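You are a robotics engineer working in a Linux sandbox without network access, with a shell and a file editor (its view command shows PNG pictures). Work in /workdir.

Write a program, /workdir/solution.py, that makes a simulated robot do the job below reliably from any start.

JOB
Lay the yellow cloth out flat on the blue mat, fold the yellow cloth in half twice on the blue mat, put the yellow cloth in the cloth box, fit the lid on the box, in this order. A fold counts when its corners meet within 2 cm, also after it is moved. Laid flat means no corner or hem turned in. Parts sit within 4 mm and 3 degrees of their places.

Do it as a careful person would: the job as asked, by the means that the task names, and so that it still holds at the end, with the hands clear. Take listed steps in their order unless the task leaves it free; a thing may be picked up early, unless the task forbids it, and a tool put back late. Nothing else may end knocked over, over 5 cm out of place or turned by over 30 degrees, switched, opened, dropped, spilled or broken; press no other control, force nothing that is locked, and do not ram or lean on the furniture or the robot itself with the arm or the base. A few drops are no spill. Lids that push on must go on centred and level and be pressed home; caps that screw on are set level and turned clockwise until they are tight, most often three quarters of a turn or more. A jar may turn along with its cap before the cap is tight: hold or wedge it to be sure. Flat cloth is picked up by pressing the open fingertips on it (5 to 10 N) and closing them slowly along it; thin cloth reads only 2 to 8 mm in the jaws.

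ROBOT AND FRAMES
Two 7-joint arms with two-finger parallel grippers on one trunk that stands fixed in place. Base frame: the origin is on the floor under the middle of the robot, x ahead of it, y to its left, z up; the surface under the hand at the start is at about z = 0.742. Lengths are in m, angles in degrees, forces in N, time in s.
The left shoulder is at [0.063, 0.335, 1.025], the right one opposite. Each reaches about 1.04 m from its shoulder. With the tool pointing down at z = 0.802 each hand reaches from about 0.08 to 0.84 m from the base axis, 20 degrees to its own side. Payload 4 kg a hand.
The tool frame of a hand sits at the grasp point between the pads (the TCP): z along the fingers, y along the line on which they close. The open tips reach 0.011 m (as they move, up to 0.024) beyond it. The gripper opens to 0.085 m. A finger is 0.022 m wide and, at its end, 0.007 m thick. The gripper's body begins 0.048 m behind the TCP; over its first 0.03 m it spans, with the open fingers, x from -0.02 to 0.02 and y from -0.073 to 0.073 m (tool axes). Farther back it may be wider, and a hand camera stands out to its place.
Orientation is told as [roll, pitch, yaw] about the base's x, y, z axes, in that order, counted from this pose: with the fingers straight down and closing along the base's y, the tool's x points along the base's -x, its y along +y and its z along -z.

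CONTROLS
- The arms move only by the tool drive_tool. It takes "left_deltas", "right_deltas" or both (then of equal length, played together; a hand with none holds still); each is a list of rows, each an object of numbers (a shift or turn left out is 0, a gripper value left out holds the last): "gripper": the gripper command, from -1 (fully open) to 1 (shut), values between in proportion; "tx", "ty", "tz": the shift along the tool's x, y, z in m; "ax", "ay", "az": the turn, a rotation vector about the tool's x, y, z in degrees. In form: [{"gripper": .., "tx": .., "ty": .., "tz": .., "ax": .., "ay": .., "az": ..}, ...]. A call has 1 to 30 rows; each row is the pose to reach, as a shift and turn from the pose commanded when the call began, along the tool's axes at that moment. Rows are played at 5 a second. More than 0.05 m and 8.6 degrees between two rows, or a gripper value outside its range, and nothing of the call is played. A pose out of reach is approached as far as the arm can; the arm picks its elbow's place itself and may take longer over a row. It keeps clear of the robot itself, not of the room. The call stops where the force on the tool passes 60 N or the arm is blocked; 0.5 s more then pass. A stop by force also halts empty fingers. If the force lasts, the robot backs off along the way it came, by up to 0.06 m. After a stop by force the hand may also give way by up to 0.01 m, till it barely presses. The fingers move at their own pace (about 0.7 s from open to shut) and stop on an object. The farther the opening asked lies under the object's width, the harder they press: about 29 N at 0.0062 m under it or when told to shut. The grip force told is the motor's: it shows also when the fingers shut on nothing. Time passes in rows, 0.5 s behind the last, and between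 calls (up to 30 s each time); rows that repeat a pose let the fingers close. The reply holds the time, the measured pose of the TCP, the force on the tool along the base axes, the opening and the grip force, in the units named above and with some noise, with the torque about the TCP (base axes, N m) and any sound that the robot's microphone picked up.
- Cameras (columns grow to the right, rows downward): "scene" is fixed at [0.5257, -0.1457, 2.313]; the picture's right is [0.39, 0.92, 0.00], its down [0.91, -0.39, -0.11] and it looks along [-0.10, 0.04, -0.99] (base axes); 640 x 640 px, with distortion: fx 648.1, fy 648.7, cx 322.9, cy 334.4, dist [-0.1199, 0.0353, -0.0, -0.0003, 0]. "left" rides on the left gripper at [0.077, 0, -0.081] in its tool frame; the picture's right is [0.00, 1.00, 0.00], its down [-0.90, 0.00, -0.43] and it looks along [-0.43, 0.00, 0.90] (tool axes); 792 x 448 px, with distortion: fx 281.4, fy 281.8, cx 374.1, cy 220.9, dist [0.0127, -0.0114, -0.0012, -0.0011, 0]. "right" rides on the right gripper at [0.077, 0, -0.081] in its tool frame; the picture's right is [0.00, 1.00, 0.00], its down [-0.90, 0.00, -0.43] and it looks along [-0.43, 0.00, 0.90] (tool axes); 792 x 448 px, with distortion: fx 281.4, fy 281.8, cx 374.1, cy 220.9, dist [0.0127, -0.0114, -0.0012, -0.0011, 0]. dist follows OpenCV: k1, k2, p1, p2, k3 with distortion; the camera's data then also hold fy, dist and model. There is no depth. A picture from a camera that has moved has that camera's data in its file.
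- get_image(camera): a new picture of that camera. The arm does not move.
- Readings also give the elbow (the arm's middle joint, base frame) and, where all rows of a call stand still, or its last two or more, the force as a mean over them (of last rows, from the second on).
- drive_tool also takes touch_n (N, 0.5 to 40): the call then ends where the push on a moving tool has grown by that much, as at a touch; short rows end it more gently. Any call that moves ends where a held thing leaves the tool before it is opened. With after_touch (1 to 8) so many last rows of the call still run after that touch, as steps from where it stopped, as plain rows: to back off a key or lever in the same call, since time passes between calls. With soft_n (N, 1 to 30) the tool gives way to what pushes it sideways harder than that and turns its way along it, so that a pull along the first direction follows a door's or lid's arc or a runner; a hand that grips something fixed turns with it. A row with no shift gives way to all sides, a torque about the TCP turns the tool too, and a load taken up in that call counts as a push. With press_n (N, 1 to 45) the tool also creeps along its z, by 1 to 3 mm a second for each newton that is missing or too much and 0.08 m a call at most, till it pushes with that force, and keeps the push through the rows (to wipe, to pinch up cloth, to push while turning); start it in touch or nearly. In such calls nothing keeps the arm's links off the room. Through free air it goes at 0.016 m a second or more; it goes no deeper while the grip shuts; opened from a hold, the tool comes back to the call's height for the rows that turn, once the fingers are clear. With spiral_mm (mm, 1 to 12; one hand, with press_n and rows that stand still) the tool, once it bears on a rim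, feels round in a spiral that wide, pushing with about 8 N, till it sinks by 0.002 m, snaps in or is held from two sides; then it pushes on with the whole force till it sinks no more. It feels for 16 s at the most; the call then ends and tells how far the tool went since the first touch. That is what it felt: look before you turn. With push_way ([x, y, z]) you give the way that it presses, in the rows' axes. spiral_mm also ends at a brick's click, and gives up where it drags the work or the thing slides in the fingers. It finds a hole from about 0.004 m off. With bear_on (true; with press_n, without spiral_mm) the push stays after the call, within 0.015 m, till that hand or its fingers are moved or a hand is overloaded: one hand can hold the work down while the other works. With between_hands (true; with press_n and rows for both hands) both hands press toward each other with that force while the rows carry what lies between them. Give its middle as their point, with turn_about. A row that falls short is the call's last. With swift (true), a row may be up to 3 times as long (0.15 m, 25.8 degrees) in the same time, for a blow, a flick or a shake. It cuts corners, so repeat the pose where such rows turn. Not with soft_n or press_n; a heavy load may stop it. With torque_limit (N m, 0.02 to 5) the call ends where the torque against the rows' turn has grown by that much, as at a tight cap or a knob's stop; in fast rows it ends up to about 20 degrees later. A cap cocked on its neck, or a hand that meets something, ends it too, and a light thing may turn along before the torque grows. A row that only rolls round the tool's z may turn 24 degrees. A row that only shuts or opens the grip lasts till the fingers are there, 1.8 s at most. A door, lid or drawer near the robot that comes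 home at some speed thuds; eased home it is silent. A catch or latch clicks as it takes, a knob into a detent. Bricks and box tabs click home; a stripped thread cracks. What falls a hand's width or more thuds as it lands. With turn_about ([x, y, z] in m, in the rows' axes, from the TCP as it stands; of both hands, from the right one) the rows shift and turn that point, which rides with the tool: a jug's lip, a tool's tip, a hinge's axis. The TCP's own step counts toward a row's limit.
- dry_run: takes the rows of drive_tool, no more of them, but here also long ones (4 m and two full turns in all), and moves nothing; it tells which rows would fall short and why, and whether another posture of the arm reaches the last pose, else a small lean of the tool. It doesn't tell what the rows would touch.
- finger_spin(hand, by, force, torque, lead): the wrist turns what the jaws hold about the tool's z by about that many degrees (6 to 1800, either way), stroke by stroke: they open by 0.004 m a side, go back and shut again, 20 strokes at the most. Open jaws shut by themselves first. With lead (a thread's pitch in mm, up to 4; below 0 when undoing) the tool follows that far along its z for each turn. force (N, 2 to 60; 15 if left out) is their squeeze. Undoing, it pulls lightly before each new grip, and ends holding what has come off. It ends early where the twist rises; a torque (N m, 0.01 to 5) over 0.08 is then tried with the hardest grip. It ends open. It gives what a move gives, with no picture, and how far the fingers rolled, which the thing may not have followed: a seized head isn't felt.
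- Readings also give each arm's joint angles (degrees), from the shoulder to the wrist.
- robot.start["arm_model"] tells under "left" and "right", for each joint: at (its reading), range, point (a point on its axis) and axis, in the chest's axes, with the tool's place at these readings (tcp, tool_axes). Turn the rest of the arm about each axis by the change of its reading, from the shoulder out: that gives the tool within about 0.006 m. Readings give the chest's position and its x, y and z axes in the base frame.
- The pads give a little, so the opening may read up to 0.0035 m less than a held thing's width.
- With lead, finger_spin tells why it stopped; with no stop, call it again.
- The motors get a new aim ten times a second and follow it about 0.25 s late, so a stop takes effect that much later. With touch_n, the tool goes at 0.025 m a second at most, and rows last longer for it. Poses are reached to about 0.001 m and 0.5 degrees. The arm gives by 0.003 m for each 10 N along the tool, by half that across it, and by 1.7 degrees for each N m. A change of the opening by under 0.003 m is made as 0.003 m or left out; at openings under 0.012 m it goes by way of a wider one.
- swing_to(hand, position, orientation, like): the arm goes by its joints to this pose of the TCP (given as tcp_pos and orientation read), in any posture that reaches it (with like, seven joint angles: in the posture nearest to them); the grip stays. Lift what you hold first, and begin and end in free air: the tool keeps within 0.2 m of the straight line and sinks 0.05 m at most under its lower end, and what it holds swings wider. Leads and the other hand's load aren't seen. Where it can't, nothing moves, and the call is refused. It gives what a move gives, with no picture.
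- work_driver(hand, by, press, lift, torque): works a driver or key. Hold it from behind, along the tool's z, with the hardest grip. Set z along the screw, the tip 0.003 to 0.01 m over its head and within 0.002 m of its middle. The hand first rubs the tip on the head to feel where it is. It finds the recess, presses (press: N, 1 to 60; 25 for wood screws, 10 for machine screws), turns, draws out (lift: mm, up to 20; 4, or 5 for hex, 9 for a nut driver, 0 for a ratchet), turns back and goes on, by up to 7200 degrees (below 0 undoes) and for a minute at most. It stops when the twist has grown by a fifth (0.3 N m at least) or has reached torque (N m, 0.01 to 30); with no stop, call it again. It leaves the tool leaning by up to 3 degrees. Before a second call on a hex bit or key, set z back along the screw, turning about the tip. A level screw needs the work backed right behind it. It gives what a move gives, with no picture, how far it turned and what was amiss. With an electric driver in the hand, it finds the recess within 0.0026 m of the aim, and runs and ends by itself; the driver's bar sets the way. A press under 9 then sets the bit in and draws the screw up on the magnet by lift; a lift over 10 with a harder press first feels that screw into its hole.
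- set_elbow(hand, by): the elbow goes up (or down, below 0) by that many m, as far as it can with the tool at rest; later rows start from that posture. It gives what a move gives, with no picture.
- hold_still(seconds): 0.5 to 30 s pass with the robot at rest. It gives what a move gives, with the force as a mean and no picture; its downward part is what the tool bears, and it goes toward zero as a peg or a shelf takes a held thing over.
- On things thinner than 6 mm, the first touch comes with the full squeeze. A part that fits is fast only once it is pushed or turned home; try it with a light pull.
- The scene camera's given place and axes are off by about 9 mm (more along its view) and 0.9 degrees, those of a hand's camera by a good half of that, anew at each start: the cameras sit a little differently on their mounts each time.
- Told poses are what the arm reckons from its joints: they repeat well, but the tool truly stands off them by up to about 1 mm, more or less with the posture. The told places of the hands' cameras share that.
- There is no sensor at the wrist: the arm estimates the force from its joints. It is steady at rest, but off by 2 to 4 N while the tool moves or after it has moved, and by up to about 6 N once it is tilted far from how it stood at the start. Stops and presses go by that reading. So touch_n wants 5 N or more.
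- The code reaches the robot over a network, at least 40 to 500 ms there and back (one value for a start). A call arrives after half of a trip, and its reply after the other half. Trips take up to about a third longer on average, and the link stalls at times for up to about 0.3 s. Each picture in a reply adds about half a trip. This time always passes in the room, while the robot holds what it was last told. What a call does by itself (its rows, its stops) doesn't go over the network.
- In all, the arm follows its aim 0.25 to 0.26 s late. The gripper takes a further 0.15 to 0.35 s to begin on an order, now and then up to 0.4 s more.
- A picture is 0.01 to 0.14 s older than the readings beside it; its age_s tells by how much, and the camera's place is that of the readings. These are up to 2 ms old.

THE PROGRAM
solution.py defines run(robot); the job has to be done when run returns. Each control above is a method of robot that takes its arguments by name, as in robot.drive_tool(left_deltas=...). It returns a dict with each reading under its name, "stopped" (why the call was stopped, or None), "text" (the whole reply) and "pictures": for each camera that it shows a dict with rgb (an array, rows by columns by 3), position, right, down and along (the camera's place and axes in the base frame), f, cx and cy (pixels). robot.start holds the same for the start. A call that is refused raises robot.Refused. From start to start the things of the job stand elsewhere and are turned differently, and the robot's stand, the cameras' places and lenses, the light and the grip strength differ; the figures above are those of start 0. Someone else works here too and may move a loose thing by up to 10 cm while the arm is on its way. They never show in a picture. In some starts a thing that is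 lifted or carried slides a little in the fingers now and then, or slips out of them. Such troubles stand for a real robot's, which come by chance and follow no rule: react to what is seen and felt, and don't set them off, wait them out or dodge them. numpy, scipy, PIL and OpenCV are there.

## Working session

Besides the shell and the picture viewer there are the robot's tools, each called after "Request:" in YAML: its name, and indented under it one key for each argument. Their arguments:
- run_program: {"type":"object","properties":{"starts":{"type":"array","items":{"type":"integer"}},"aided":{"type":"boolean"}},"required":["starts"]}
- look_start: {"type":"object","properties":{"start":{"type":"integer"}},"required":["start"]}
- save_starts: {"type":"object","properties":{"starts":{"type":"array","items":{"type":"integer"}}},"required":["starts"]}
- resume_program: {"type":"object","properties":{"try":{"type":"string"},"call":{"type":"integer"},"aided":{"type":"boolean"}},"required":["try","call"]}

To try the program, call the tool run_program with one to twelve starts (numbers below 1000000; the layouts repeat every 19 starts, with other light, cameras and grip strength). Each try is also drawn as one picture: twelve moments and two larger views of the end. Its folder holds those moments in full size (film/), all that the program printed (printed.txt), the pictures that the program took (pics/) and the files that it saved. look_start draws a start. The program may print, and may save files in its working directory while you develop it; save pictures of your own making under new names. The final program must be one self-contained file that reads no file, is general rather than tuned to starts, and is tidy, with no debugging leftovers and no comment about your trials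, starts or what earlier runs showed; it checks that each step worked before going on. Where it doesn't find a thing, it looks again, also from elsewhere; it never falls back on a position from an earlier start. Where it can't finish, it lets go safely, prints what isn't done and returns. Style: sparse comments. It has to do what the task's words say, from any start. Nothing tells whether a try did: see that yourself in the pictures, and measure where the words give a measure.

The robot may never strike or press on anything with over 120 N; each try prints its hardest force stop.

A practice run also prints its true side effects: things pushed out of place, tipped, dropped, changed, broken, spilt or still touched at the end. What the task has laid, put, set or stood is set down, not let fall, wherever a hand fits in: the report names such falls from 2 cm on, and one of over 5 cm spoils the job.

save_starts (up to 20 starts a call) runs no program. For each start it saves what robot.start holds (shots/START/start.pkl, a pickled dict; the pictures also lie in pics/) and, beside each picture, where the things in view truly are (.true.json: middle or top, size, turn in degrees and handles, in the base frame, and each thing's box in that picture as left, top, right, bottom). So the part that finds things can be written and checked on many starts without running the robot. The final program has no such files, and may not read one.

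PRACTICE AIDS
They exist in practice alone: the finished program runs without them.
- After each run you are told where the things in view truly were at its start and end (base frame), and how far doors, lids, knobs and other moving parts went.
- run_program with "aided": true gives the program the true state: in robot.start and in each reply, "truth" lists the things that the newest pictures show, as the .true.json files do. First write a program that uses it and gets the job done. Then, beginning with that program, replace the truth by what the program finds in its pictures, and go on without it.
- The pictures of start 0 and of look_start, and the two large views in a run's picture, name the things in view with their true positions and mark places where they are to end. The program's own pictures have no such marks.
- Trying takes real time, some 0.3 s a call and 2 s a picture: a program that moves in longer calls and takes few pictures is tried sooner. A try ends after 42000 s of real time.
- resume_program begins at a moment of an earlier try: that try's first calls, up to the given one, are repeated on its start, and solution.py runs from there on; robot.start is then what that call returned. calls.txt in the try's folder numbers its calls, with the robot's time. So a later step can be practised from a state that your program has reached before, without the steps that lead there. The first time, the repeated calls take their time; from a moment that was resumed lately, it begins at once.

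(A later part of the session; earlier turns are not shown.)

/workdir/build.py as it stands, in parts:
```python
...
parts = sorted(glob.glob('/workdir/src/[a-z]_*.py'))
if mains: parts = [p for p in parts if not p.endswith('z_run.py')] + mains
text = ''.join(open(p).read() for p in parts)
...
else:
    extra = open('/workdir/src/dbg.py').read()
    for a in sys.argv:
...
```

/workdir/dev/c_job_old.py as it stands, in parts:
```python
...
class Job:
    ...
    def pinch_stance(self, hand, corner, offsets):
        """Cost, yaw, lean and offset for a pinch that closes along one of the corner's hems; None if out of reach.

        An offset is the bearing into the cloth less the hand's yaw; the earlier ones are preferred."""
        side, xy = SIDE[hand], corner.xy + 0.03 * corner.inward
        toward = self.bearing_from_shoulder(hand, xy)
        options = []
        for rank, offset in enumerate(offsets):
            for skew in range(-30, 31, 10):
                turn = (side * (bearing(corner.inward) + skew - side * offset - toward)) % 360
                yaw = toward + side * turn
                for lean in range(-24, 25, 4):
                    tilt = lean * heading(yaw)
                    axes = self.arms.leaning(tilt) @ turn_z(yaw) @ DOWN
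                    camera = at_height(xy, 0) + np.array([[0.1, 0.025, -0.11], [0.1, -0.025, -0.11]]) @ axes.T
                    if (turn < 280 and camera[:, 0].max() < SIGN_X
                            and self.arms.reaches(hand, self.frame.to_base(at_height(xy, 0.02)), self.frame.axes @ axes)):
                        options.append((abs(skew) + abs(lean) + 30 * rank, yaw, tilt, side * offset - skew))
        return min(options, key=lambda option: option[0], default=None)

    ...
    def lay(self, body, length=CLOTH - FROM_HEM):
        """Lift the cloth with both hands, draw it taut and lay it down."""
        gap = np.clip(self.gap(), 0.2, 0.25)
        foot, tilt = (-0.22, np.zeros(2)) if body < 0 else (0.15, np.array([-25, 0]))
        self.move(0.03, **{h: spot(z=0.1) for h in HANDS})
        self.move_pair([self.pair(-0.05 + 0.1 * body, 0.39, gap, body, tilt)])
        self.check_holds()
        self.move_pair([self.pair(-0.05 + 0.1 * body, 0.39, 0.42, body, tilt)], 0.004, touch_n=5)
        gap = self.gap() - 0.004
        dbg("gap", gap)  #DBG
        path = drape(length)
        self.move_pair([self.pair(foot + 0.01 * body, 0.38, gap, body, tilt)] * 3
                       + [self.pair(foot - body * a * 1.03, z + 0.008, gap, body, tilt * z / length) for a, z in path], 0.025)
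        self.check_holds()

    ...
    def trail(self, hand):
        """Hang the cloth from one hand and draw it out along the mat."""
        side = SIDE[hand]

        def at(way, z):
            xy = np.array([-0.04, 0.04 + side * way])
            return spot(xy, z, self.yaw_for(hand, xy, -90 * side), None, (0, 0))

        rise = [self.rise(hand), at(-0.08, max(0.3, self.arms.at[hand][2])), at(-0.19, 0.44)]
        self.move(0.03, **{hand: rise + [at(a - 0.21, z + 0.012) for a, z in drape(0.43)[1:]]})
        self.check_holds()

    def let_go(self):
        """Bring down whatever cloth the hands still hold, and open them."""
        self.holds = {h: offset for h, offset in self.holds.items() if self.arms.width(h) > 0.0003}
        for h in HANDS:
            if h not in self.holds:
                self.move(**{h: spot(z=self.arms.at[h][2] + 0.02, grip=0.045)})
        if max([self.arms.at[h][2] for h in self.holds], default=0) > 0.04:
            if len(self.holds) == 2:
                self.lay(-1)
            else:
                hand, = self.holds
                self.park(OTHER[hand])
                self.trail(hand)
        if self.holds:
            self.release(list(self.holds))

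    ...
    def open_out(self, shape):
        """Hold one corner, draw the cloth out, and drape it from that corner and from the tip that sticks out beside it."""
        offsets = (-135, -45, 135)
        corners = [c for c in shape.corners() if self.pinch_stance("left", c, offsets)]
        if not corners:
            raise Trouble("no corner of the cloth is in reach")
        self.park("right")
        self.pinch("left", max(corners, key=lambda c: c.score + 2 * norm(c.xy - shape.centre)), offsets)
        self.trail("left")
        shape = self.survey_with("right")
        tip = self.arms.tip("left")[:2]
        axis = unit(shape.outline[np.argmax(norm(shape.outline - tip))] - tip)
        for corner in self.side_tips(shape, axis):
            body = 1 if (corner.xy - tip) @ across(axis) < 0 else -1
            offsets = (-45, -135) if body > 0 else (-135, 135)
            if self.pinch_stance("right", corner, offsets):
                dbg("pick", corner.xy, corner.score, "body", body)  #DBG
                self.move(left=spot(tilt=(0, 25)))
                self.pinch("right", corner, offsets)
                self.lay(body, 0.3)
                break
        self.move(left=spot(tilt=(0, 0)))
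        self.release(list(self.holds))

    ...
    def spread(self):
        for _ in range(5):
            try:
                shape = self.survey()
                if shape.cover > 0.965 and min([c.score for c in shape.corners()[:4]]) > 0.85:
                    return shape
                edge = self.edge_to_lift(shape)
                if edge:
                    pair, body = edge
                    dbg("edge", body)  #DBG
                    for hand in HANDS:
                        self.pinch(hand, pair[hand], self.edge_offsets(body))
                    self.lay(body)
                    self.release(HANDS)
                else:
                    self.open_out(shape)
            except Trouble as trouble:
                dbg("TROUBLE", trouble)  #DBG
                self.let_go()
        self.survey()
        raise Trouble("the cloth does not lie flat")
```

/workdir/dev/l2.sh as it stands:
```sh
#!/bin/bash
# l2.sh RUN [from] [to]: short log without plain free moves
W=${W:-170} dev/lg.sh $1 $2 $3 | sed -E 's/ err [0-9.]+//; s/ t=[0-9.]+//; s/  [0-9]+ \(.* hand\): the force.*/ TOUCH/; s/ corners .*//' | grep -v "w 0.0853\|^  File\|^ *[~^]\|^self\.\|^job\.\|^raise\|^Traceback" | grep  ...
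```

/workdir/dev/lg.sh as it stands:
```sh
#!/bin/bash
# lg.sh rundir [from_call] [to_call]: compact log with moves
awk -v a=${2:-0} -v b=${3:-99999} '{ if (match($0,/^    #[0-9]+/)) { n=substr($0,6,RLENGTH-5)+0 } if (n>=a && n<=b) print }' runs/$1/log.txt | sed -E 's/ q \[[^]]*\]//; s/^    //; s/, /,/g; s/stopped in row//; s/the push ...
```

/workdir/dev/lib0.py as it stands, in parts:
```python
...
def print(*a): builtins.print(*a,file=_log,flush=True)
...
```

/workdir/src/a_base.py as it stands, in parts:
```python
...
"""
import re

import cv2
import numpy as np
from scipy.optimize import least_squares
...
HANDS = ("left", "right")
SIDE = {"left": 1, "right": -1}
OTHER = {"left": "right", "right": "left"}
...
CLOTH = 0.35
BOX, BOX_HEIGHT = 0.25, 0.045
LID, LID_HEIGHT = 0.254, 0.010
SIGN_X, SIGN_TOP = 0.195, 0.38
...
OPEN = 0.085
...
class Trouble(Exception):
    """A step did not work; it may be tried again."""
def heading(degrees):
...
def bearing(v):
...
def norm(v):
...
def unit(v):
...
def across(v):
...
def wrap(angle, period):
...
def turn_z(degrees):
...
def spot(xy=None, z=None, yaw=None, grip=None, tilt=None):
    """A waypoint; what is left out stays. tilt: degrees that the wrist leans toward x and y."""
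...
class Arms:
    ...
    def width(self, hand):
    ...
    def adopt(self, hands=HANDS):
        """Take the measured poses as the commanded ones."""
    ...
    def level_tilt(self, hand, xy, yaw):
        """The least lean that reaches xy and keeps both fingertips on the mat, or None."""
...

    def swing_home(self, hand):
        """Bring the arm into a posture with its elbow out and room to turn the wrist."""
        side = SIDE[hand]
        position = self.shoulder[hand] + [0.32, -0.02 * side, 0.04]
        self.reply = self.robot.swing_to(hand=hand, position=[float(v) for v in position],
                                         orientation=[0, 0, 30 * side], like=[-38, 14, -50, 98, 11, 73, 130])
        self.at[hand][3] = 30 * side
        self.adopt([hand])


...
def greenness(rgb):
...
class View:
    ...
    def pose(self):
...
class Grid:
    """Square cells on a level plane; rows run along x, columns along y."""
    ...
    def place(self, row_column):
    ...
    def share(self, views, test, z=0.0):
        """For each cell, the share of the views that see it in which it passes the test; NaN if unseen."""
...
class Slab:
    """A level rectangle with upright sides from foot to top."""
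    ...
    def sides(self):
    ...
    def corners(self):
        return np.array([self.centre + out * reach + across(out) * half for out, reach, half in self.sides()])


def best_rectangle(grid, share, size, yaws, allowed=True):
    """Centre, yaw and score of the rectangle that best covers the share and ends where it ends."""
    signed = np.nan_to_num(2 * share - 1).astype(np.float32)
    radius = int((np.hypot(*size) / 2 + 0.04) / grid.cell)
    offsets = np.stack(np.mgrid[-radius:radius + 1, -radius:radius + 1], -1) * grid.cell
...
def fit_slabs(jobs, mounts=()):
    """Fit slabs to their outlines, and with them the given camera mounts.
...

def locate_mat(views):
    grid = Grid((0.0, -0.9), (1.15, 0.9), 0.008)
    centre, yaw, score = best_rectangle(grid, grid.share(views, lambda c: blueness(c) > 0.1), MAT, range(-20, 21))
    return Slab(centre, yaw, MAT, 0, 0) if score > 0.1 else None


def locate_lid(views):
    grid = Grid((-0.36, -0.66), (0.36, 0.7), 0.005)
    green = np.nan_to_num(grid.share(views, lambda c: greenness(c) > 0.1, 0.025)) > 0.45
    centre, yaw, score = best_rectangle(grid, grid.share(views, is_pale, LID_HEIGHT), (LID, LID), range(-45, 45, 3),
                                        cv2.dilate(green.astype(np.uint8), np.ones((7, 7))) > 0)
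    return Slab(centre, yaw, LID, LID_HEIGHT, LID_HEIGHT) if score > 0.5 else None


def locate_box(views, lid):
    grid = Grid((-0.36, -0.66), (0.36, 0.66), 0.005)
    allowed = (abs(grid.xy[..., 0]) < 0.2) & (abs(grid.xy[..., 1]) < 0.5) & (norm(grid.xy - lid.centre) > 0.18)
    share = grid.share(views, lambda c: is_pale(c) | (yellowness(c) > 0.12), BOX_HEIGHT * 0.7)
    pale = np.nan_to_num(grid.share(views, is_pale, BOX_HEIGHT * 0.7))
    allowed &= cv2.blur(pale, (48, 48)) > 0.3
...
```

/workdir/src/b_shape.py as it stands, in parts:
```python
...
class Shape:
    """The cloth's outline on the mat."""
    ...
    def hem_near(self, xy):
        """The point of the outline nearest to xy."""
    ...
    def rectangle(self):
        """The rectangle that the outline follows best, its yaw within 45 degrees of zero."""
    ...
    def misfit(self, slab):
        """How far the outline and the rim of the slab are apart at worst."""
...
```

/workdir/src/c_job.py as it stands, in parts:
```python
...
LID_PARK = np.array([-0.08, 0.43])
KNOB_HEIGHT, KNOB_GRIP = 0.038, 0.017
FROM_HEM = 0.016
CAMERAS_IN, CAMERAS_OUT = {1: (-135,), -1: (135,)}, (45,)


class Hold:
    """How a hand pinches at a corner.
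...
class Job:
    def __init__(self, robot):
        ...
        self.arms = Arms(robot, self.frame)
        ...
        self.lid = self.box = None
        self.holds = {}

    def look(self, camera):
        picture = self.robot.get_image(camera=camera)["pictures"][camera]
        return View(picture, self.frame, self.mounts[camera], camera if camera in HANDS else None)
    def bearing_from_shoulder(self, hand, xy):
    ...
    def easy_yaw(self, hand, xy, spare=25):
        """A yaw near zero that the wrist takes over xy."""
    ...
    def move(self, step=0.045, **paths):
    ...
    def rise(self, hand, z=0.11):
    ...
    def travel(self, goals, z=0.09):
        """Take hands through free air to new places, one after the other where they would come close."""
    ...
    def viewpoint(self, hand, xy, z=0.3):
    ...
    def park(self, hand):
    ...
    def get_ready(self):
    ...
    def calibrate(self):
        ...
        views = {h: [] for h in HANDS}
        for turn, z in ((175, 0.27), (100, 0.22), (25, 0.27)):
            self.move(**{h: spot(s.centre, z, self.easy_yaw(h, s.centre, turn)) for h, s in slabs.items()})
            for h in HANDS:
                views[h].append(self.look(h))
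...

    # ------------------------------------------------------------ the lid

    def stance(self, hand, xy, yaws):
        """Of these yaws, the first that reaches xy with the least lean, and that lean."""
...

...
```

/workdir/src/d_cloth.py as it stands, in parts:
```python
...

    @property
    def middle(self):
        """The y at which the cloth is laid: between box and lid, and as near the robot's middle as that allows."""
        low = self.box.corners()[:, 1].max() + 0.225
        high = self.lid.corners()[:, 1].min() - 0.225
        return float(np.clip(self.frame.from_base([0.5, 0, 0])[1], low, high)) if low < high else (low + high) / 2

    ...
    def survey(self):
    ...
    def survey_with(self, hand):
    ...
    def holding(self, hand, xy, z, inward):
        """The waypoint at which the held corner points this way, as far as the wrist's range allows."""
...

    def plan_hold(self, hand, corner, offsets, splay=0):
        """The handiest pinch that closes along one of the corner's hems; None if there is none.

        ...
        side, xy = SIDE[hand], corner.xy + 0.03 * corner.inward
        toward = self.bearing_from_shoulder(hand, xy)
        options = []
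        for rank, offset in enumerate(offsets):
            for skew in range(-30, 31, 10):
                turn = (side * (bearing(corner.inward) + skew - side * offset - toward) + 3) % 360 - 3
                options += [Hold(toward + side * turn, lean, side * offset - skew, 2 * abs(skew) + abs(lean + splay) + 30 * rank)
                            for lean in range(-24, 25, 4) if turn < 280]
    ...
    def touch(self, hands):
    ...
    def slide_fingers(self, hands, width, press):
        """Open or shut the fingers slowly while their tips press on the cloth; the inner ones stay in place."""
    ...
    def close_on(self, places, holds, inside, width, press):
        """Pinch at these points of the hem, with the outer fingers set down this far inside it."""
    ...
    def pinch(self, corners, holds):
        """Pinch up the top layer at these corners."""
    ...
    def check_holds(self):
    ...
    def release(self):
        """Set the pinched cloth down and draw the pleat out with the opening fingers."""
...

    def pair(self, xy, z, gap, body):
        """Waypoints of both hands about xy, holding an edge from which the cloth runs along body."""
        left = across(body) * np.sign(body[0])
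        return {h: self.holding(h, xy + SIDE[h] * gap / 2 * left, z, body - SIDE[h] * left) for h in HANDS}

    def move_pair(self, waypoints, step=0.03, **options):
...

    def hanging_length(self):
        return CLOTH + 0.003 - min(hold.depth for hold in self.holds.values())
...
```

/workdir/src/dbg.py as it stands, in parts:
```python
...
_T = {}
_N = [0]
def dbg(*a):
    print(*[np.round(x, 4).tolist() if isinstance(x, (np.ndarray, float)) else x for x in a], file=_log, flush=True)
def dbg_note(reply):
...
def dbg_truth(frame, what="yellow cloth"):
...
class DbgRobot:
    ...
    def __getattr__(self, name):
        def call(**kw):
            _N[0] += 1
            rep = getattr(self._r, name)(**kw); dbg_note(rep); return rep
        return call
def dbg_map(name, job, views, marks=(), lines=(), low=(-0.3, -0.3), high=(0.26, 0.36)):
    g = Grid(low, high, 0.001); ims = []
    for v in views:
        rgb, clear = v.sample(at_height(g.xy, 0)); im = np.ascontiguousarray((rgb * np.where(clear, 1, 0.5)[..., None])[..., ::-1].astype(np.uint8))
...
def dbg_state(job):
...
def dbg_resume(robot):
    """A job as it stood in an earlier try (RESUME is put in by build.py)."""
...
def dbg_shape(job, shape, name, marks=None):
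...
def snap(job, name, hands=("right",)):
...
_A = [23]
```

```bash
cd /workdir && grep "#21[012] r\|#21[012] l" runs/025_start1/log.txt | sed -E 's/F .* q/q/' ; cp -r src dev/src_v1 && python3 - <<'E'
s=open('src/c_job.py').read()
a=s.index('    # ------------------------------------------------------------ the lid')
s=s[:a].rstrip()+'\n'
s=s.replace('''CAMERAS_IN, CAMERAS_OUT = {1: (-135,), -1: (135,)}, (45,)
''','''ACROSS_EDGE = {1: (-135,), -1: (135,)}
STEPS = ("laying the cloth flat", "the first fold", "the second fold", "putting the cloth in the box", "fitting the lid")
''')
s=s.replace('''        self.holds = {}

    def look''','''        self.holds = {}
        self.done = 0

    def look''')
s=s.replace('''        for turn, z in ((175, 0.27), (100, 0.22), (25, 0.27)):
            self.move(**{h: spot(s.centre, z, self.easy_yaw(h, s.centre, turn)) for h, s in slabs.items()})
''','''        for turn, z, aside in ((175, 0.27, 0), (100, 0.22, 0), (25, 0.27, 0.1), (25, 0.27, -0.1)):
            self.move(**{h: spot(s.centre + [0, aside], z, self.easy_yaw(h, s.centre, turn)) for h, s in slabs.items()})
''')
open('src/c_job.py','w').write(s)

s=open('src/d_cloth.py').read()
a=s.index('    @property\n    def middle'); b=s.index('    @property\n    def near')
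s=s[:a]+'''    @property
    def middle(self):
        """The y at which the cloth is laid: halfway between box and lid."""
        return (self.box.corners()[:, 1].max() + LID_PARK[1] - LID / 2) / 2

'''+s[b:]
a=s.index('    def hanging_length')
s=s[:a].rstrip()+'\n'
s=s.replace('''    def plan_hold(self, hand, corner, offsets, splay=0):''','''    def plan_hold(self, hand, corner, offsets):''').replace("abs(lean + splay)","abs(lean)")
s=s.replace('''        toward = self.bearing_from_shoulder(hand, xy)
        options = []
        for rank''','''        if self.box.distance(xy) < 0.035:
            return None
        toward = self.bearing_from_shoulder(hand, xy)
        options = []
        for rank''')
s=s.replace('''    def pair(self, xy, z, gap, body):
        """Waypoints of both hands about xy, holding an edge from which the cloth runs along body."""
        left = across(body) * np.sign(body[0])
        return {h: self.holding(h, xy + SIDE[h] * gap / 2 * left, z, body - SIDE[h] * left) for h in HANDS}
''','''    def pair(self, x, z, gap, body):
        """Waypoints of both hands holding an edge along y, with the cloth toward +x (body 1) or -x (body -1)."""
        return {h: self.holding(h, np.array([x, self.middle + SIDE[h] * gap / 2]), z, (body, -SIDE[h])) for h in HANDS}
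''')
open('src/d_cloth.py','w').write(s)

s=open('src/a_base.py').read()
s=s.replace('''for out, reach, half in self.sides()])

''','''for out, reach, half in self.sides()])

    def distance(self, xy):
        """How far places lie outside the rim; below zero inside."""
        return np.max([(xy - self.centre) @ out - reach for out, reach, _ in self.sides()], 0)

''')
open('src/a_base.py','w').write(s)

s=open('src/b_shape.py').read()
s+='''
    def folded(self, times):
        """The rectangle, if the outline is that of the cloth lying flat and folded so many times; else None."""
        slab = self.rectangle()
        off = slab.size - CLOTH / np.array([(1, 1), (2, 1), (2, 2)][times])
        neat = off.min() > -0.01 and off.max() < 0.016 and self.misfit(slab) < 0.014
        return slab if neat and self.cover * 2 ** times > 0.975 else None
'''
open('src/b_shape.py','w').write(s)
E
cat > src/e_spread.py <<'E'

    # ------------------------------------------------------------ laying the cloth flat

    def trail(self, hand):
        """Hang the cloth from one hand and draw it out along the mat."""
        side = SIDE[hand]

        def at(way, z):
            return self.holding(hand, np.array([-0.04, self.middle + side * way]), z, (0, -side))

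        path = ((-0.08, max(0.3, self.arms.at[hand][2])), (-0.19, 0.44), (-0.17, 0.425), (-0.1, 0.38), (0.045, 0.265),
                (0.145, 0.16), (0.2, 0.07), (0.22, 0.025), (0.22, 0.012))
        self.move(0.03, **{hand: [self.rise(hand)] + [at(*point) for point in path]})
        self.check_holds()

    def lay(self, body):
        """Lift the cloth with both hands, draw it taut and lay it down."""
        gap = np.clip(self.gap() - 0.02, 0.2, 0.29)
        self.move_pair([{h: self.rise(h, 0.1) for h in HANDS}, self.pair(-0.05 + 0.1 * body, 0.39, gap, body)])
        self.move_pair([self.pair(-0.05 + 0.1 * body, 0.39, 0.42, body)], 0.004, touch_n=5)
        gap = self.gap() - 0.005
        dbg("gap", gap, "body", body)  #DBG
        crosswise = all(abs(hold.body(self.arms.at[h][3])[0]) > 0.7 for h, hold in self.holds.items())
        scale = 1.0 if crosswise else 1.07
        end = self.near + 0.316 if body < 0 else -0.18
        path = ((0.35, 0.36), (0.35, 0.36), (0.35, 0.33), (0.18, 0.2), (0.07, 0.08), (0.02, 0.035), (0, 0.02))
        self.move_pair([self.pair(np.clip(end + body * way * scale, self.near - 0.035, 0.16), z * scale, gap, body) for way, z in path], 0.025)

    def let_go(self):
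        """Bring down whatever cloth the hands still hold, and open them."""
        arms = self.arms
        for gently in (True, True, False):
            try:
                self.holds = {h: hold for h, hold in self.holds.items() if 0.0003 < arms.width(h) < 0.02}
                for h in set(HANDS) - set(self.holds):
                    self.move(**{h: [spot(grip=max(0.045, arms.at[h][6])), self.rise(h, 0.07)]})
                if gently and len(self.holds) == 1 and max(arms.at[h][2] for h in self.holds) > 0.1:
                    hand, = self.holds
                    self.park(OTHER[hand])
                    self.trail(hand)
                if self.holds:
                    arms.move({h: spot(z=min(0.06, arms.at[h][2])) for h in self.holds}, 0.025)
                    arms.move({h: spot(z=min(0.012, arms.at[h][2])) for h in self.holds}, 0.005, touch_n=6)
                break
            except Trouble as trouble:
                dbg("TROUBLE in let_go", trouble)  #DBG
                continue
        self.holds = {}
        self.move(**{h: [spot(grip=max(0.045, arms.at[h][6])), self.rise(h, 0.07)] for h in HANDS})

    def open_out(self, shape):
        """Hold one corner, draw the cloth out, and drape it from that corner and from the tip that sticks out beside it."""
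        options = [(c, self.plan_hold("left", c, (-135, 135, -45))) for c in shape.corners()]
        options = [option for option in options if option[1]]
        if not options:
            return self.fetch(shape)
        corner, hold = max(options, key=lambda option: option[0].score + 2 * norm(option[0].xy - shape.centre))
        self.park("right")
        self.pinch({"left": corner}, {"left": hold})
        self.trail("left")
        shape = self.survey_with("right")
        tip = self.arms.tip("left")[:2]
        axis = unit(shape.outline[np.argmax(norm(shape.outline - tip))] - tip)
        tips = [c for c in shape.corners() if 0.15 < norm(c.xy - tip) < 0.35 and (c.xy - tip) @ axis > 0.03]
        for corner in sorted(tips, key=lambda c: -abs((c.xy - tip) @ across(axis)) - 0.15 * c.score):
            body = 1 if (corner.xy - tip) @ across(axis) < 0 else -1
            hold = self.plan_hold("right", corner, ACROSS_EDGE[body] + (-90 + 45 * body,))
            if hold:
                dbg("pick", corner.xy, corner.score, "body", body, hold.offset)  #DBG
                self.move(left=spot(tilt=(0, 25)))
                self.pinch({"right": corner}, {"right": hold})
                self.lay(body)
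                break
        self.release()

    def fetch(self, shape):
        """Pinch the cloth where it is easiest to reach, also in the box, and bring it to the middle of the mat."""
        room = np.minimum(cv2.distanceTransform(shape.mask.astype(np.uint8), cv2.DIST_L2, 3) * shape.grid.cell, 0.035)
        ease = np.minimum(room, abs(self.box.distance(shape.grid.xy)) - 0.015) - 0.02 * norm(shape.grid.xy - [-0.08, self.middle])
        xy = shape.grid.xy[np.unravel_index(np.argmax(ease), ease.shape)]
        hand = "left" if xy[1] > self.middle else "right"
        hold = Hold(self.easy_yaw(hand, xy, 60), 0, 90 * SIDE[hand], centred=True)
        self.park(OTHER[hand])
        self.travel({hand: spot(xy, 0.1, hold.yaw, 0.05, (0, 0))}, 0.1)
        self.arms.move({hand: spot(z=-0.018)}, 0.004, touch_n=6)
        self.holds[hand] = hold
        self.slide_fingers([hand], 0, 0.003)
        self.move(0.03, **{hand: spot(z=0.36)})
        self.trail(hand)
        self.release()

    def edge_to_lift(self, shape, tried):
        """The best two neighbouring corners across the robot's front, their holds, and the side on which the cloth lies."""
        corners = [c for c in shape.corners() if c.score > (0.4 if shape.cover > 0.75 else 0.68)]
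        options = []
        for left, right in permutations(corners, 2):
            along = unit(left.xy - right.xy)
            body = 1 if (shape.centre - left.xy) @ across(along) < 0 else -1
            inner, pair = -body * across(along), {"left": left, "right": right}
            if (0.27 < norm(left.xy - right.xy) < 0.365 and along[1] > 0.6 and body not in tried
                    and left.inward @ unit(inner - along) > 0.88 and right.inward @ unit(inner + along) > 0.88):
                holds = {h: self.plan_hold(h, pair[h], ACROSS_EDGE[body]) for h in HANDS}
                if all(holds.values()):
                    options.append((pair, holds, body))
        return max(options, key=lambda option: min(c.score for c in option[0].values()), default=None)

    @staticmethod
    def slack_diagonal(shape):
        """Where four square corners show, the two that lie across the shorter diagonal, by hand; else None."""
        corners = sorted([c for c in shape.corners()[:4] if c.score > 0.72], key=lambda c: bearing(c.xy - shape.centre))
        if len(corners) < 4 or shape.cover < 0.8:
            return None
        ends = min((corners[::2], corners[1::2]), key=lambda ends: norm(ends[0].xy - ends[1].xy))
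        if 0.008 < CLOTH * 2 ** 0.5 - norm(ends[0].xy - ends[1].xy) < 0.09:
            return dict(zip(HANDS, sorted(ends, key=lambda c: -c.xy[1])))
        return None

    def stretch(self, corners):
        """Smooth the cloth by drawing two opposite corners apart under the fingertips."""
        span = corners["left"].xy - corners["right"].xy
        pull = unit(span) * ((CLOTH * 2 ** 0.5 - norm(span)) / 2 + 0.003)
        places = {h: c.xy + 0.024 * c.inward for h, c in corners.items()}
        self.travel({h: spot(xy, 0.06, self.easy_yaw(h, xy, 10), 0, (0, 0)) for h, xy in places.items()})
        self.touch(HANDS)
        self.move(0.008, **{h: [spot(z=self.arms.at[h][2] - 0.0012), spot(xy + SIDE[h] * pull)] for h, xy in places.items()})
        self.move(0.02, **{h: spot(z=0.06) for h in HANDS})

    def spread(self, shape):
        """Work on the cloth till it lies flat."""
        tried, stretches, best = [], 0, 0.0
        for _ in range(14):
            best, tried = (shape.cover, []) if shape.cover > best + 0.03 else (best, tried)
            diagonal, edge = self.slack_diagonal(shape), self.edge_to_lift(shape, tried)
            try:
                if self.box.distance(shape.centre) < 0.03:
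                    self.fetch(shape)
                elif diagonal and stretches < 2:
                    dbg("STEP stretch")  #DBG
                    stretches += 1
                    self.stretch(diagonal)
                elif edge:
                    dbg("STEP edge", edge[2])  #DBG
                    stretches, tried = 0, tried + [edge[2]]
                    self.pinch(*edge[:2])
                    self.lay(edge[2])
                    self.release()
                else:
                    dbg("STEP open")  #DBG
                    tried, stretches, best = [], 0, 0.0
                    self.open_out(shape)
            except Trouble as trouble:
                dbg("TROUBLE", trouble)  #DBG
                self.let_go()
            shape = self.survey()
            if shape.folded(0):
                return shape
        raise Trouble("the cloth does not lie flat")
E
cat > src/f_fold.py <<'E'

    # ------------------------------------------------------------ folding

    def edge_under(self, hand, xy, out, length=CLOTH):
        """The middle of a straight edge, as it is seen from close by."""
        shape, axes = Shape([self.look(hand)]), np.array([out, across(out)])
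        local = (shape.outline - xy) @ axes.T
        beside = local[abs(local[:, 0] + 0.035) < 0.025, 1]
        parts = local[(abs(local) < [0.025, 0.04]).all(1), 0], beside[abs(beside - length / 2) < 0.025], beside[abs(beside + length / 2) < 0.025]
        dbg_map("edge", self, shape.views, [xy], [shape.outline]); dbg("edge", hand, [round(float(np.median(p)), 4) if len(p) else None for p in parts])  #DBG
        if min(map(len, parts)) < 6:
            raise Trouble("the cloth is no longer where it was seen")
        hem, one_end, other_end = map(np.median, parts)
        return xy + np.array([hem + shape.grid.cell / 2, (one_end + other_end) / 2]) @ axes

    def fold(self, holds, centre, way):
        """Pinch up a ridge between the hands, lift it till both halves hang, and lay them down together along way."""
        arms = self.arms
        self.touch(HANDS)
        self.holds = holds
        self.slide_fingers(HANDS, 0, 0.0022)
        self.move_pair([{h: spot(z=0.015) for h in HANDS}], 0.01)
        snap(self, "pinch")  #DBG
        start = dict(arms.at)
        span = start["left"][:2] - start["right"][:2]
        turn = wrap(bearing(across(way)) - bearing(span), 360)

        def at(ahead, z, grip=None):
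            return {h: spot(centre + ahead * way + SIDE[h] * (norm(span) / 2 + 0.001) * across(way), z, s[3] + turn, grip,
                            turn_z(turn)[:2, :2] @ s[4:6]) for h, s in start.items()}

        self.move_pair([{h: spot(z=0.185) for h in HANDS}, at(-0.16, 0.185)], 0.02)
        snap(self, "hang")  #DBG
        self.move_pair([at(*point) for point in ((-0.16, 0.17), (-0.12, 0.148), (-0.03, 0.08), (0.02, 0.03), (0.065, 0.011))], 0.015)
        self.holds = {}
        ends = [at(0.077, 0.012, 0.03), at(0.092, 0.012, 0.06), at(0.115, 0.012), at(0.115, 0.07)]
        self.move(0.01, **{h: [end[h] for end in ends] for h in HANDS})

    def fold_once(self, slab):
        """Halve the cloth and leave it askew, so that the arms pass each other at the second fold."""
        outs = {h: heading(slab.yaw + 90 * SIDE[h]) for h in HANDS}
        edges = {h: slab.centre + out * slab.size[1] / 2 for h, out in outs.items()}
        self.travel({h: spot(edges[h] - FROM_HEM * outs[h], 0.09, slab.yaw + 90 * SIDE[h], 0.055, (0, 0)) for h in HANDS})
        self.move(**{h: spot(self.edge_under(h, edges[h], outs[h]) - FROM_HEM * outs[h], 0.04) for h in HANDS})
        centre = np.array([self.near + 0.19, self.middle + 0.01])
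        askew = np.clip(self.bearing_from_shoulder("left", centre + [0.02, 0.14]) + 40, 10, 35)
        _A[0] = askew  #DBG
        self.fold({h: Hold(0, 0, 90, centred=True) for h in HANDS}, centre, heading(askew))

    def bare_lower_layer(self, hem, out):
        """Push the upper layer back from the open edge. Returns the middle of the lower layer's hem."""
        push = 0.012
        for _ in range(3):
            self.move(right=spot(hem - 0.013 * out, 0.03))
            self.touch(["right"])
            self.move(0.004, right=[spot(z=self.arms.at["right"][2] - 0.001), spot(hem - (0.013 + push) * out), spot(z=0.01)])
            self.move(right=spot(z=0.08))
            before, hem = hem, self.edge_under("right", hem, out)
            push = (before - hem) @ out
            if push < 0.003:
                return hem
        raise Trouble("the two layers do not lie edge on edge")

    def fold_again(self, slab):
        """Fold across the first crease. At the open edge the fingers bear on the lower layer, which brings the upper one along."""
        out = heading(slab.yaw)
        crease, hem = (slab.centre + side * out * slab.size[0] / 2 for side in (1, -1))
        self.travel({"left": spot(crease - FROM_HEM * out, 0.08, slab.yaw + 180, 0.055, 4 * out),
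                     "right": spot(hem + 0.013 * out, 0.08, slab.yaw, 0.055, (0, 0))})
        crease = self.edge_under("left", crease, out)
        hem = self.bare_lower_layer(self.edge_under("right", hem, -out), -out)
        self.move(0.025, left=spot(crease - FROM_HEM * out, 0.025), right=spot(hem + 0.0127 * out, 0.016, tilt=-14 * out))
        snap(self, "bare")  #DBG
        self.fold({h: Hold(0, 0, 90, centred=True) for h in HANDS}, slab.centre - 0.05 * across(out), -across(out))

    def stow(self, slab):
        """Gather all layers at the second crease and lay the cloth in the box."""
        body = heading(slab.yaw + 90)
        edge, hold = slab.centre - body * slab.size[1] / 2, Hold(slab.yaw - 180, 0, -90)
        self.park("left")
        self.measure_box()
        self.travel({"right": spot(edge + 0.03 * body, 0.09, hold.yaw, 0.065, (0, 0))})
        seen = Shape([self.look("right")]).hem_near(edge)
        if norm(seen.xy - edge) > 0.008:
            raise Trouble("the cloth is no longer where it was seen")
        self.close_on({"right": seen.xy}, {"right": hold}, -0.005, 0.065, 0.004)
        snap(self, "gather")  #DBG
        if self.arms.width("right") < 0.003:
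            self.release()
            raise Trouble("the fingers did not gather all layers")
        box, body = self.box, heading(self.box.yaw + 90)
        self.move(0.02, right=[spot(z=0.18), spot(box.centre + 0.105 * body, yaw=box.yaw - 180, tilt=-1.5 * body)])
        self.check_holds()
        self.move(0.015, right=[spot(box.centre + way * body, z) for way, z in ((0.105, 0.13), (0.075, 0.11), (0.01, 0.055), (-0.03, 0.02))])
        self.check_holds()
        self.release()
        self.move(0.02, right=[spot(box.centre - 0.053 * body, grip=0), spot(z=0.035)])
        self.move(0.008, right=[spot(box.centre - 0.06 * body, 0.012), spot(z=0.03)])
        _A[0] = 0  #DBG

    def cloth_in_box(self):
        """Whether the cloth lies in the box, still folded."""
        self.measure_box()
        try:
            shape = Shape([self.look("right")], 0.007)
        except Trouble:
            return False
        dbg_shape(self, shape, "boxed"); snap(self, "boxed")  #DBG
        slab = shape.rectangle()
        return self.box.distance(shape.outline).max() < 0 and abs(slab.size - CLOTH / 2).max() < 0.018 and shape.misfit(slab) < 0.025
E
cat > src/g_lid.py <<'E'

    # ------------------------------------------------------------ box and lid

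    def look_down(self, hand, xy):
        self.travel({hand: self.viewpoint(hand, xy, 0.27)}, 0.11)
        return self.look(hand)

    def measure_box(self):
        for aside in ((0, 0), (0.05, 0.05), (-0.03, -0.06)):
            view = self.look_down("right", self.box.centre + aside)
            box = locate_box([view], self.lid)
            if box and fit_slabs([(box, [view], whiteness, 0.15)])[0] > 0.6:
                self.box = box
                dbg("measure box", box.centre, box.yaw, box.size); dbg_truth(self.frame, "cloth box")  #DBG
                return
        raise Trouble("the box is not in sight")

    def find_knob(self, hand):
        """Look for the lid's knob from above; it may be on the mat or on the box."""
        for xy in (self.lid.centre, np.array([-0.05, 0.3 * SIDE[hand]]), np.array([-0.05, self.middle])):
            knob = locate_knob(self.look_down(hand, xy))
            if knob is not None:
                self.lid.centre = knob
                dbg("find knob", knob); dbg_truth(self.frame, "box lid"); dbg_state(self)  #DBG
                return
        raise Trouble("the lid is not in sight")

    def knob_under(self, hand, top):
        """Where the knob is, seen from just above it."""
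        grid = Grid(self.lid.centre - 0.07, self.lid.centre + 0.07, 0.001)
        view = self.look(hand)
        green = np.nan_to_num(grid.share([view], is_green, top)).astype(np.float32)
        fits = cv2.filter2D(green, -1, disc(16), borderType=cv2.BORDER_CONSTANT)
        if fits.max() < 0.8:
            raise Trouble("the lid is no longer where it was seen")
        places = grid.xy[fits > fits.max() - 0.03]
        return places[np.argmax(norm(places - view.pose()[0][:2]))]

    def take_lid(self, hand):
        """Grip the knob and lift the lid a little."""
        arms, xy = self.arms, self.lid.centre
        toward = self.bearing_from_shoulder(hand, xy)
        yaws = [toward + SIDE[hand] * turn for turn in (75, 180)]
        stances = [(yaw, tilt) for yaw, tilt in ((yaw, arms.level_tilt(hand, xy, yaw)) for yaw in yaws) if tilt is not None]
        if not stances:
            raise Trouble("the lid is out of reach")
        yaw, tilt = min(stances, key=lambda stance: round(norm(stance[1]) / 8))
        top = KNOB_HEIGHT
        if self.box.distance(xy) < 0.7 * LID:
            self.travel({hand: spot(xy, 0.1, yaw, 0, tilt)}, 0.11)
            arms.move({hand: spot(z=top - 0.005)}, 0.005, touch_n=5)
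            top = max(top, arms.tip(hand)[2])
        self.travel({hand: spot(xy, top + 0.05, yaw, OPEN, tilt)}, 0.11)
        for height in (0.02, 0.005):
            self.move(**{hand: spot(xy, top + height)})
            before, xy = xy, self.knob_under(hand, top)
            dbg("knob", xy, top)  #DBG
        if norm(xy - before) > 0.006:
            raise Trouble("the lid is no longer where it was seen")
        if arms.move({hand: [spot(xy), spot(z=top - KNOB_HEIGHT + KNOB_GRIP)]}, 0.005, touch_n=8):
            raise Trouble("the fingers met the knob")
        self.move(**{hand: spot(grip=0)})
        self.move(0.01, **{hand: spot(z=arms.at[hand][2] + 0.012)})
        self.check_knob(hand)

    def check_knob(self, hand):
        self.lid.centre = self.arms.at[hand][:2].copy()
        if not 0.027 < self.arms.width(hand) < 0.036:
            raise Trouble("the knob is not in the fingers")

    def lid_waypoint(self, hand, xy, yaw):
        """Where the hand has to go so that the lid, as it now sits in the fingers, has this place and yaw."""
        view, at = self.look(hand), self.arms.at[hand]
        z = at[2] - KNOB_GRIP + LID_HEIGHT
        grid = Grid(at[:2] - 0.25, at[:2] + 0.25, 0.004)
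        lid = Slab(*best_rectangle(grid, grid.share([view], is_pale, z), (LID, LID), range(-45, 45, 2), norm(grid.xy - at[:2]) < 0.005)[:2], LID, z, z)
        quality = fit_slabs([(lid, [view], whiteness, 0.15)])[0]
        dbg("held", lid.centre, lid.yaw, lid.size[0], quality); dbg_truth(self.frame, "box lid")  #DBG
        turn = wrap(yaw - lid.yaw, 90)
        return spot(xy, yaw=at[3] + turn, tilt=turn_z(turn)[:2, :2] @ at[4:6])

    def set_lid_down(self, hand):
        """Lower the lid, if it is held, till it rests, and open the hand."""
        arms = self.arms
        if arms.at[hand][6] == 0 and arms.width(hand) > 0.02:
            arms.move({hand: spot(z=KNOB_GRIP - 0.004)}, 0.004, touch_n=6)
        self.move(**{hand: spot(grip=OPEN)})

    def carry_lid(self, xy):
        """Bring the lid to xy on the mat, square to the box."""
        for _ in range(5):
            hand = "left" if max(xy[1], self.lid.centre[1]) > self.middle + 0.1 else "right"
            try:
                self.park(OTHER[hand])
                self.take_lid(hand)
                self.move(0.025, **{hand: self.lid_waypoint(hand, xy, self.box.yaw)})
                self.check_knob(hand)
            except Trouble as trouble:
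                dbg("TROUBLE", trouble)  #DBG
                pass
            self.set_lid_down(hand)
            self.find_knob(hand)
            if norm(self.lid.centre - xy) < 0.025:
                return
        raise Trouble("the lid could not be moved")

    def seat_lid(self):
        """Set the held lid into the box's mouth and press it home."""
        arms, box = self.arms, self.box
        home = KNOB_GRIP + BOX_HEIGHT - LID_PLUG
        self.move(0.02, right=self.lid_waypoint("right", box.centre + unit(self.lid.centre - box.centre) * 0.33, box.yaw))
        self.move(0.02, right=[spot(z=home + 0.02), spot(box.centre)])
        for twist in (0, 0, 1, -1):
            self.check_knob("right")
            self.move(0.005, right=self.lid_waypoint("right", box.centre, box.yaw + twist))
            arms.move({"right": spot(z=home - 0.008)}, 0.003, touch_n=6)
            if arms.tip("right")[2] > home + 0.0028:
                arms.feel_round("right")
            dbg("seat", arms.tip("right"), home)  #DBG
            if arms.tip("right")[2] < home + 0.0028:
                arms.move({"right": spot(z=home - 0.012)}, 0.002, touch_n=15)
                return
            self.move(0.005, right=spot(z=home + 0.018))
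        self.move(0.005, right=self.lid_waypoint("right", box.centre, box.yaw))

    def lid_sits(self):
        """Press on two opposite corners of the lid and feel whether both are down on the rim."""
        heights = []
        for corner in self.box.corners()[::2]:
            xy = self.box.centre + 0.75 * (corner - self.box.centre)
            self.travel({"right": spot(xy, 0.1, self.easy_yaw("right", xy), 0, (0, 0))}, 0.1)
            self.move(right=spot(z=0.068))
            self.arms.move({"right": spot(z=0.035)}, 0.002, touch_n=6)
            heights.append(self.arms.tip("right")[2] - (BOX_HEIGHT + LID_HEIGHT - LID_PLUG))
        dbg("heights", np.array(heights))  #DBG
        return max(map(abs, heights)) < 0.003

    def fit_lid(self):
        for _ in range(3):
            self.carry_lid(np.array([-0.07, self.middle]))
            try:
                self.park("left")
                self.measure_box()
                self.take_lid("right")
                self.seat_lid()
            except Trouble as trouble:
                dbg("TROUBLE", trouble)  #DBG
                pass
            self.set_lid_down("right")
            self.find_knob("right")
            if norm(self.lid.centre - self.box.centre) < 0.025 and self.lid_sits():
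                return
        raise Trouble("the lid does not sit on the box")
E
cat > src/z_run.py <<'E'

    # ------------------------------------------------------------ all steps in order

    def pack_cloth(self):
        """Go on from whatever state the cloth is seen in, till it lies folded in the box."""
        folds = 0
        for _ in range(16):
            shape = self.survey()
            folds = next((n for n in (folds, folds - 1) if n > 0 and shape.folded(n)), 0)
            if not shape.folded(folds):
                self.done = 0
                shape = self.spread(shape)
            self.done = folds + 1
            dbg("STEP", STEPS[self.done])  #DBG
            try:
                (self.fold_once, self.fold_again, self.stow)[folds](shape.folded(folds))
            except Trouble as trouble:
                dbg("TROUBLE", trouble)  #DBG
                self.let_go()
            if folds == 2 and self.cloth_in_box():
                self.done = 4
                return
            folds = min(folds + 1, 2)
        raise Trouble("the cloth does not stay folded")

    def work(self):
        self.get_ready()
        self.carry_lid(LID_PARK)
        self.pack_cloth()
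        self.fit_lid()
        self.done = 5

    def withdraw(self):
        for step in (self.let_go, lambda: self.park("left"), lambda: self.park("right")):
            with suppress(Trouble, self.robot.Refused):
                step()


def run(robot):
    robot = DbgRobot(robot)  #DBG
    job = Job(robot)
    try:
        job.work()
    except (Trouble, robot.Refused) as trouble:
        print(f"Not done: {', '.join(STEPS[job.done:])} ({trouble}).")
    except Exception:  #DBG
        dbg(_tb.format_exc()); print(_tb.format_exc()[-60:]); return  #DBG
    job.withdraw()
    job.look("right"); dbg("END", job.done); dbg_truth(job.frame, "box lid"); dbg_truth(job.frame, "cloth box")  #DBG
E
python3 - <<'E'
s=open('/workdir/src/a_base.py').read()
s=s.replace('import re\n','import re\nfrom contextlib import suppress\nfrom itertools import permutations\n')
s=s.replace('LID, LID_HEIGHT = 0.254, 0.010','LID, LID_HEIGHT, LID_PLUG = 0.254, 0.010, 0.006')
s=s.replace('''    def swing_home''','''    def feel_round(self, hand):
        """Press lightly and feel in a spiral for the place where the held thing sinks in."""
        self.reply = self.robot.drive_tool(**{hand + "_deltas": [{"tz": 0.0}] * 3}, press_n=9, spiral_mm=5)
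        self.adopt([hand])
        dbg("spiral", self.reply["text"][:300])  #DBG

    def swing_home''')
s=s.replace('''def locate_mat''','''def is_green(rgb):
    return greenness(rgb) > 0.1


def disc(radius, hole=0):
    """A kernel that averages over a disc or a ring; its radii are in cells."""
    distance = norm(np.stack(np.mgrid[-radius:radius + 1, -radius:radius + 1], -1))
    kernel = np.float32((distance < radius) & (distance >= hole))
    return kernel / kernel.sum()


def locate_mat''')
s=s.replace("lambda c: greenness(c) > 0.1, 0.025","is_green, 0.025")
s=s.replace('''def locate_box''','''def locate_knob(view):
    grid = Grid((-0.3, -0.6), (0.3, 0.66), 0.003)
    green, pale = (np.nan_to_num(grid.share([view], test, 0.03)).astype(np.float32) for test in (is_green, is_pale))
    score = cv2.filter2D(green, -1, disc(8)) * cv2.filter2D(pale, -1, disc(25, 16))
    return grid.place(np.unravel_index(np.argmax(score), score.shape)) if score.max() > 0.25 else None


def locate_box''')
open('/workdir/src/a_base.py','w').write(s)
s=open('/workdir/src/dbg.py').read()
s=s.replace('''            _N[0] += 1
            rep =''','''            _N[0] += 1
            if _N[0] > _LIMIT[0]: raise RuntimeError("call limit")
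            rep =''').replace("_N = [0]\n","_N = [0]\n_LIMIT = [420]\n")
s=s.replace('''def dbg_map(name, job, views, marks=(), lines=(), low=(-0.3, -0.3), high=(0.26, 0.36)):
''','''def dbg_map(name, job, views, marks=(), lines=(), low=(-0.3, -0.3), high=(0.26, 0.36)):
    if name == "boxed": low, high = (-0.3, -0.68), (0.26, -0.02)
''')
open('/workdir/src/dbg.py','w').write(s)
E
python3 build.py && python3 -m pyflakes solution.py 2>/dev/null | head
```

```text
1398 lines
```

```bash
cd /workdir && python3 - <<'E'
s=open('src/g_lid.py').read()
s=s.replace('''    def set_lid_down(self, hand):
        """Lower the lid, if it is held, till it rests, and open the hand."""''','''    def open_hand(self, hand, width=OPEN):
        """Open the hand; if it holds the lid, lower that first till it rests."""''').replace("self.move(**{hand: spot(grip=OPEN)})\n\n    def carry","self.move(**{hand: spot(grip=max(width, arms.at[hand][6]))})\n\n    def carry").replace("set_lid_down","open_hand")
open('src/g_lid.py','w').write(s)
s=open('src/e_spread.py').read()
s=s.replace('''                    self.move(**{h: [spot(grip=max(0.045, arms.at[h][6])), self.rise(h, 0.07)]})
''','''                    self.open_hand(h, 0.045)
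                    self.move(**{h: self.rise(h, 0.07)})
''')
open('src/e_spread.py','w').write(s)
s=open('build.py').read()
s=s.replace("if mains: parts = [p for p in parts if not p.endswith('z_run.py')] + mains","parts += mains")
open('build.py','w').write(s)
E
cat > dev/x12.py <<'E'

def run(robot):
    job = dbg_resume(robot); arms = job.arms; _LIMIT[0] = _N[0] + 150
    try:
        job.fold_once(job.survey().rectangle())
        job.fold_again(job.survey().rectangle())
        job.stow(job.survey().rectangle())
        dbg(job.cloth_in_box())
        job.fit_lid()
        job.withdraw()
    except Exception:
        dbg(_tb.format_exc()); print(_tb.format_exc()[-60:])
E
cat > dev/ev.sh <<'E'
#!/bin/bash
# ev.sh RUN...: events only
for r in "$@"; do echo "== $r"; grep -v "^    #\|^mat\|^calib\|^close\|^ *File\|^ *[~^]\|^    self\|^    job\|^Traceback\|^    raise\|^  TRUE cloth \[" runs/$r/log.txt | grep -v "${X:-^$}" | sed -E 's/ corners .*//; s/, /,/g' | cut -c1-${W:-130}; done
E
chmod +x dev/ev.sh; python3 build.py dev/x12.py --resume=015_start1:157
```

```text
1412 lines
```

Request:
resume_program:
  try: "015_start1"
  call: 157
  aided: true

```text
start 1: the program ran to its end; ended at 388 s after 12 calls; force stops 0; side effects: viewport cloth is still touched; picture: runs/030_start1/film.png
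truly, at the start (base frame, m): yellow cloth middle [0.502, -0.035, 0.761], its own corners [[0.467, -0.006, 0.743], [0.407, -0.074, 0.745], [0.493, -0.112, 0.743], [0.623, 0.081, 0.743]], 27% lying open; blue mat top [0.556, -0.048, 0.742], turned -174.0 degrees; cloth box top [0.543, -0.396, 0.746], turned -84.0 degrees; box lid middle [0.572, 0.291, 0.761], turned 13.0 degrees; cloth box middle [0.543, -0.396, 0.764], turned -84.0 degrees
truly, at the end (base frame, m): yellow cloth middle [0.543, -0.015, 0.745], its own corners [[0.37, 0.147, 0.743], [0.412, -0.206, 0.745], [0.703, -0.185, 0.743], [0.684, 0.17, 0.75]], 87% lying open; blue mat top [0.556, -0.048, 0.742], turned -174.0 degrees; cloth box top [0.543, -0.396, 0.746], turned -84.0 degrees; box lid middle [0.441, 0.373, 0.761], turned 5.0 degrees; cloth box middle [0.543, -0.396, 0.764], turned -84.0 degrees; small copper blank middle [0.561, 0.588, 0.77], turned 6.0 degrees
g left the tool; the commanded pose is now the measured one
```

```bash
cd /workdir; dev/ev.sh 030_start1; W=1600 python3 dev/raw.py 400 030_start1
```

```text
== 030_start1
[160] survey cover 1.001 rect 0.352x0.352 yaw 0 misfit 0.007
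edge left [-0.001,0.177,-0.173]
edge right [-0.001,0.175,-0.175]
    touched = self.arms.move({h: [w[h] for w in waypoints] for h in HANDS},step,**options)
<run_path>.Trouble: stopped in row 2 (left hand): the held thing left the tool; the commanded pose is now the measured oneTraceback (most recent call last):
  File "/workdir/dev/raw.py", line 12, in <module>
    n=W//w; rows=[np.hstack(T[i:i+n]) for i in range(0,len(T),n)]; W=max(r.shape[1] for r in rows)
                                                                     ~~~^^^^^^^^^^^^^^^^^^^^^^^^^^
ValueError: max() iterable argument is empty
```

View /tmp/a.png

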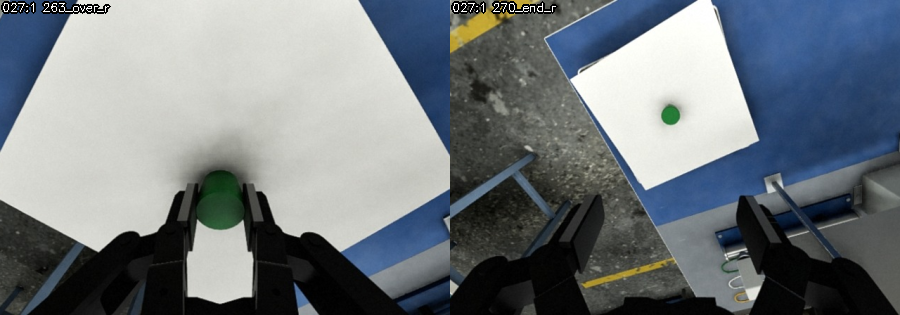

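```bash
cd /workdir && dev/l2.sh 030_start1 164 | cut -c1-140; python3 -c "
import cv2,glob
im=cv2.imread('runs/030_start1/film.png'); print(im.shape); h=im.shape[0]; cv2.imwrite('/tmp/a.png', cv2.resize(im[int(h*0.55):],None,fx=0.7,fy=0.7,interpolation=cv2.INTER_AREA))"
```

```text
#166 l [-0.021,0.1984,-0.0038] yaw 90 F [-0.6,1.0,2.3] w 0.0545 0.2 TOUCH
#167 r [-0.0185,-0.1225,-0.0035] yaw -90 F [-0.2,-0.6,0.7] w 0.0545 0.8 TOUCH
#168 l [-0.02,0.1979,0.0012] yaw 90 F [-1.3,0.0,4.8] w 0.008 6.9 
#168 r [-0.0185,-0.1216,0.0006] yaw -90 F [-1.5,-2.2,3.6] w 0.002 30.5 
#169 r [-0.0187,-0.1218,0.0148] yaw -90 F [1.1,-1.4,-2.1] w 0.002 30.8  2 (left hand): the held thing left the tool; the commanded pose is n
touched = self.arms.move({h: [w[h] for w in waypoints] for h in HANDS},step,**options)
<run_path>.Trouble:  2 (left hand): the held thing left the tool; the commanded pose is now the measured one

(1000, 1280, 3)
```

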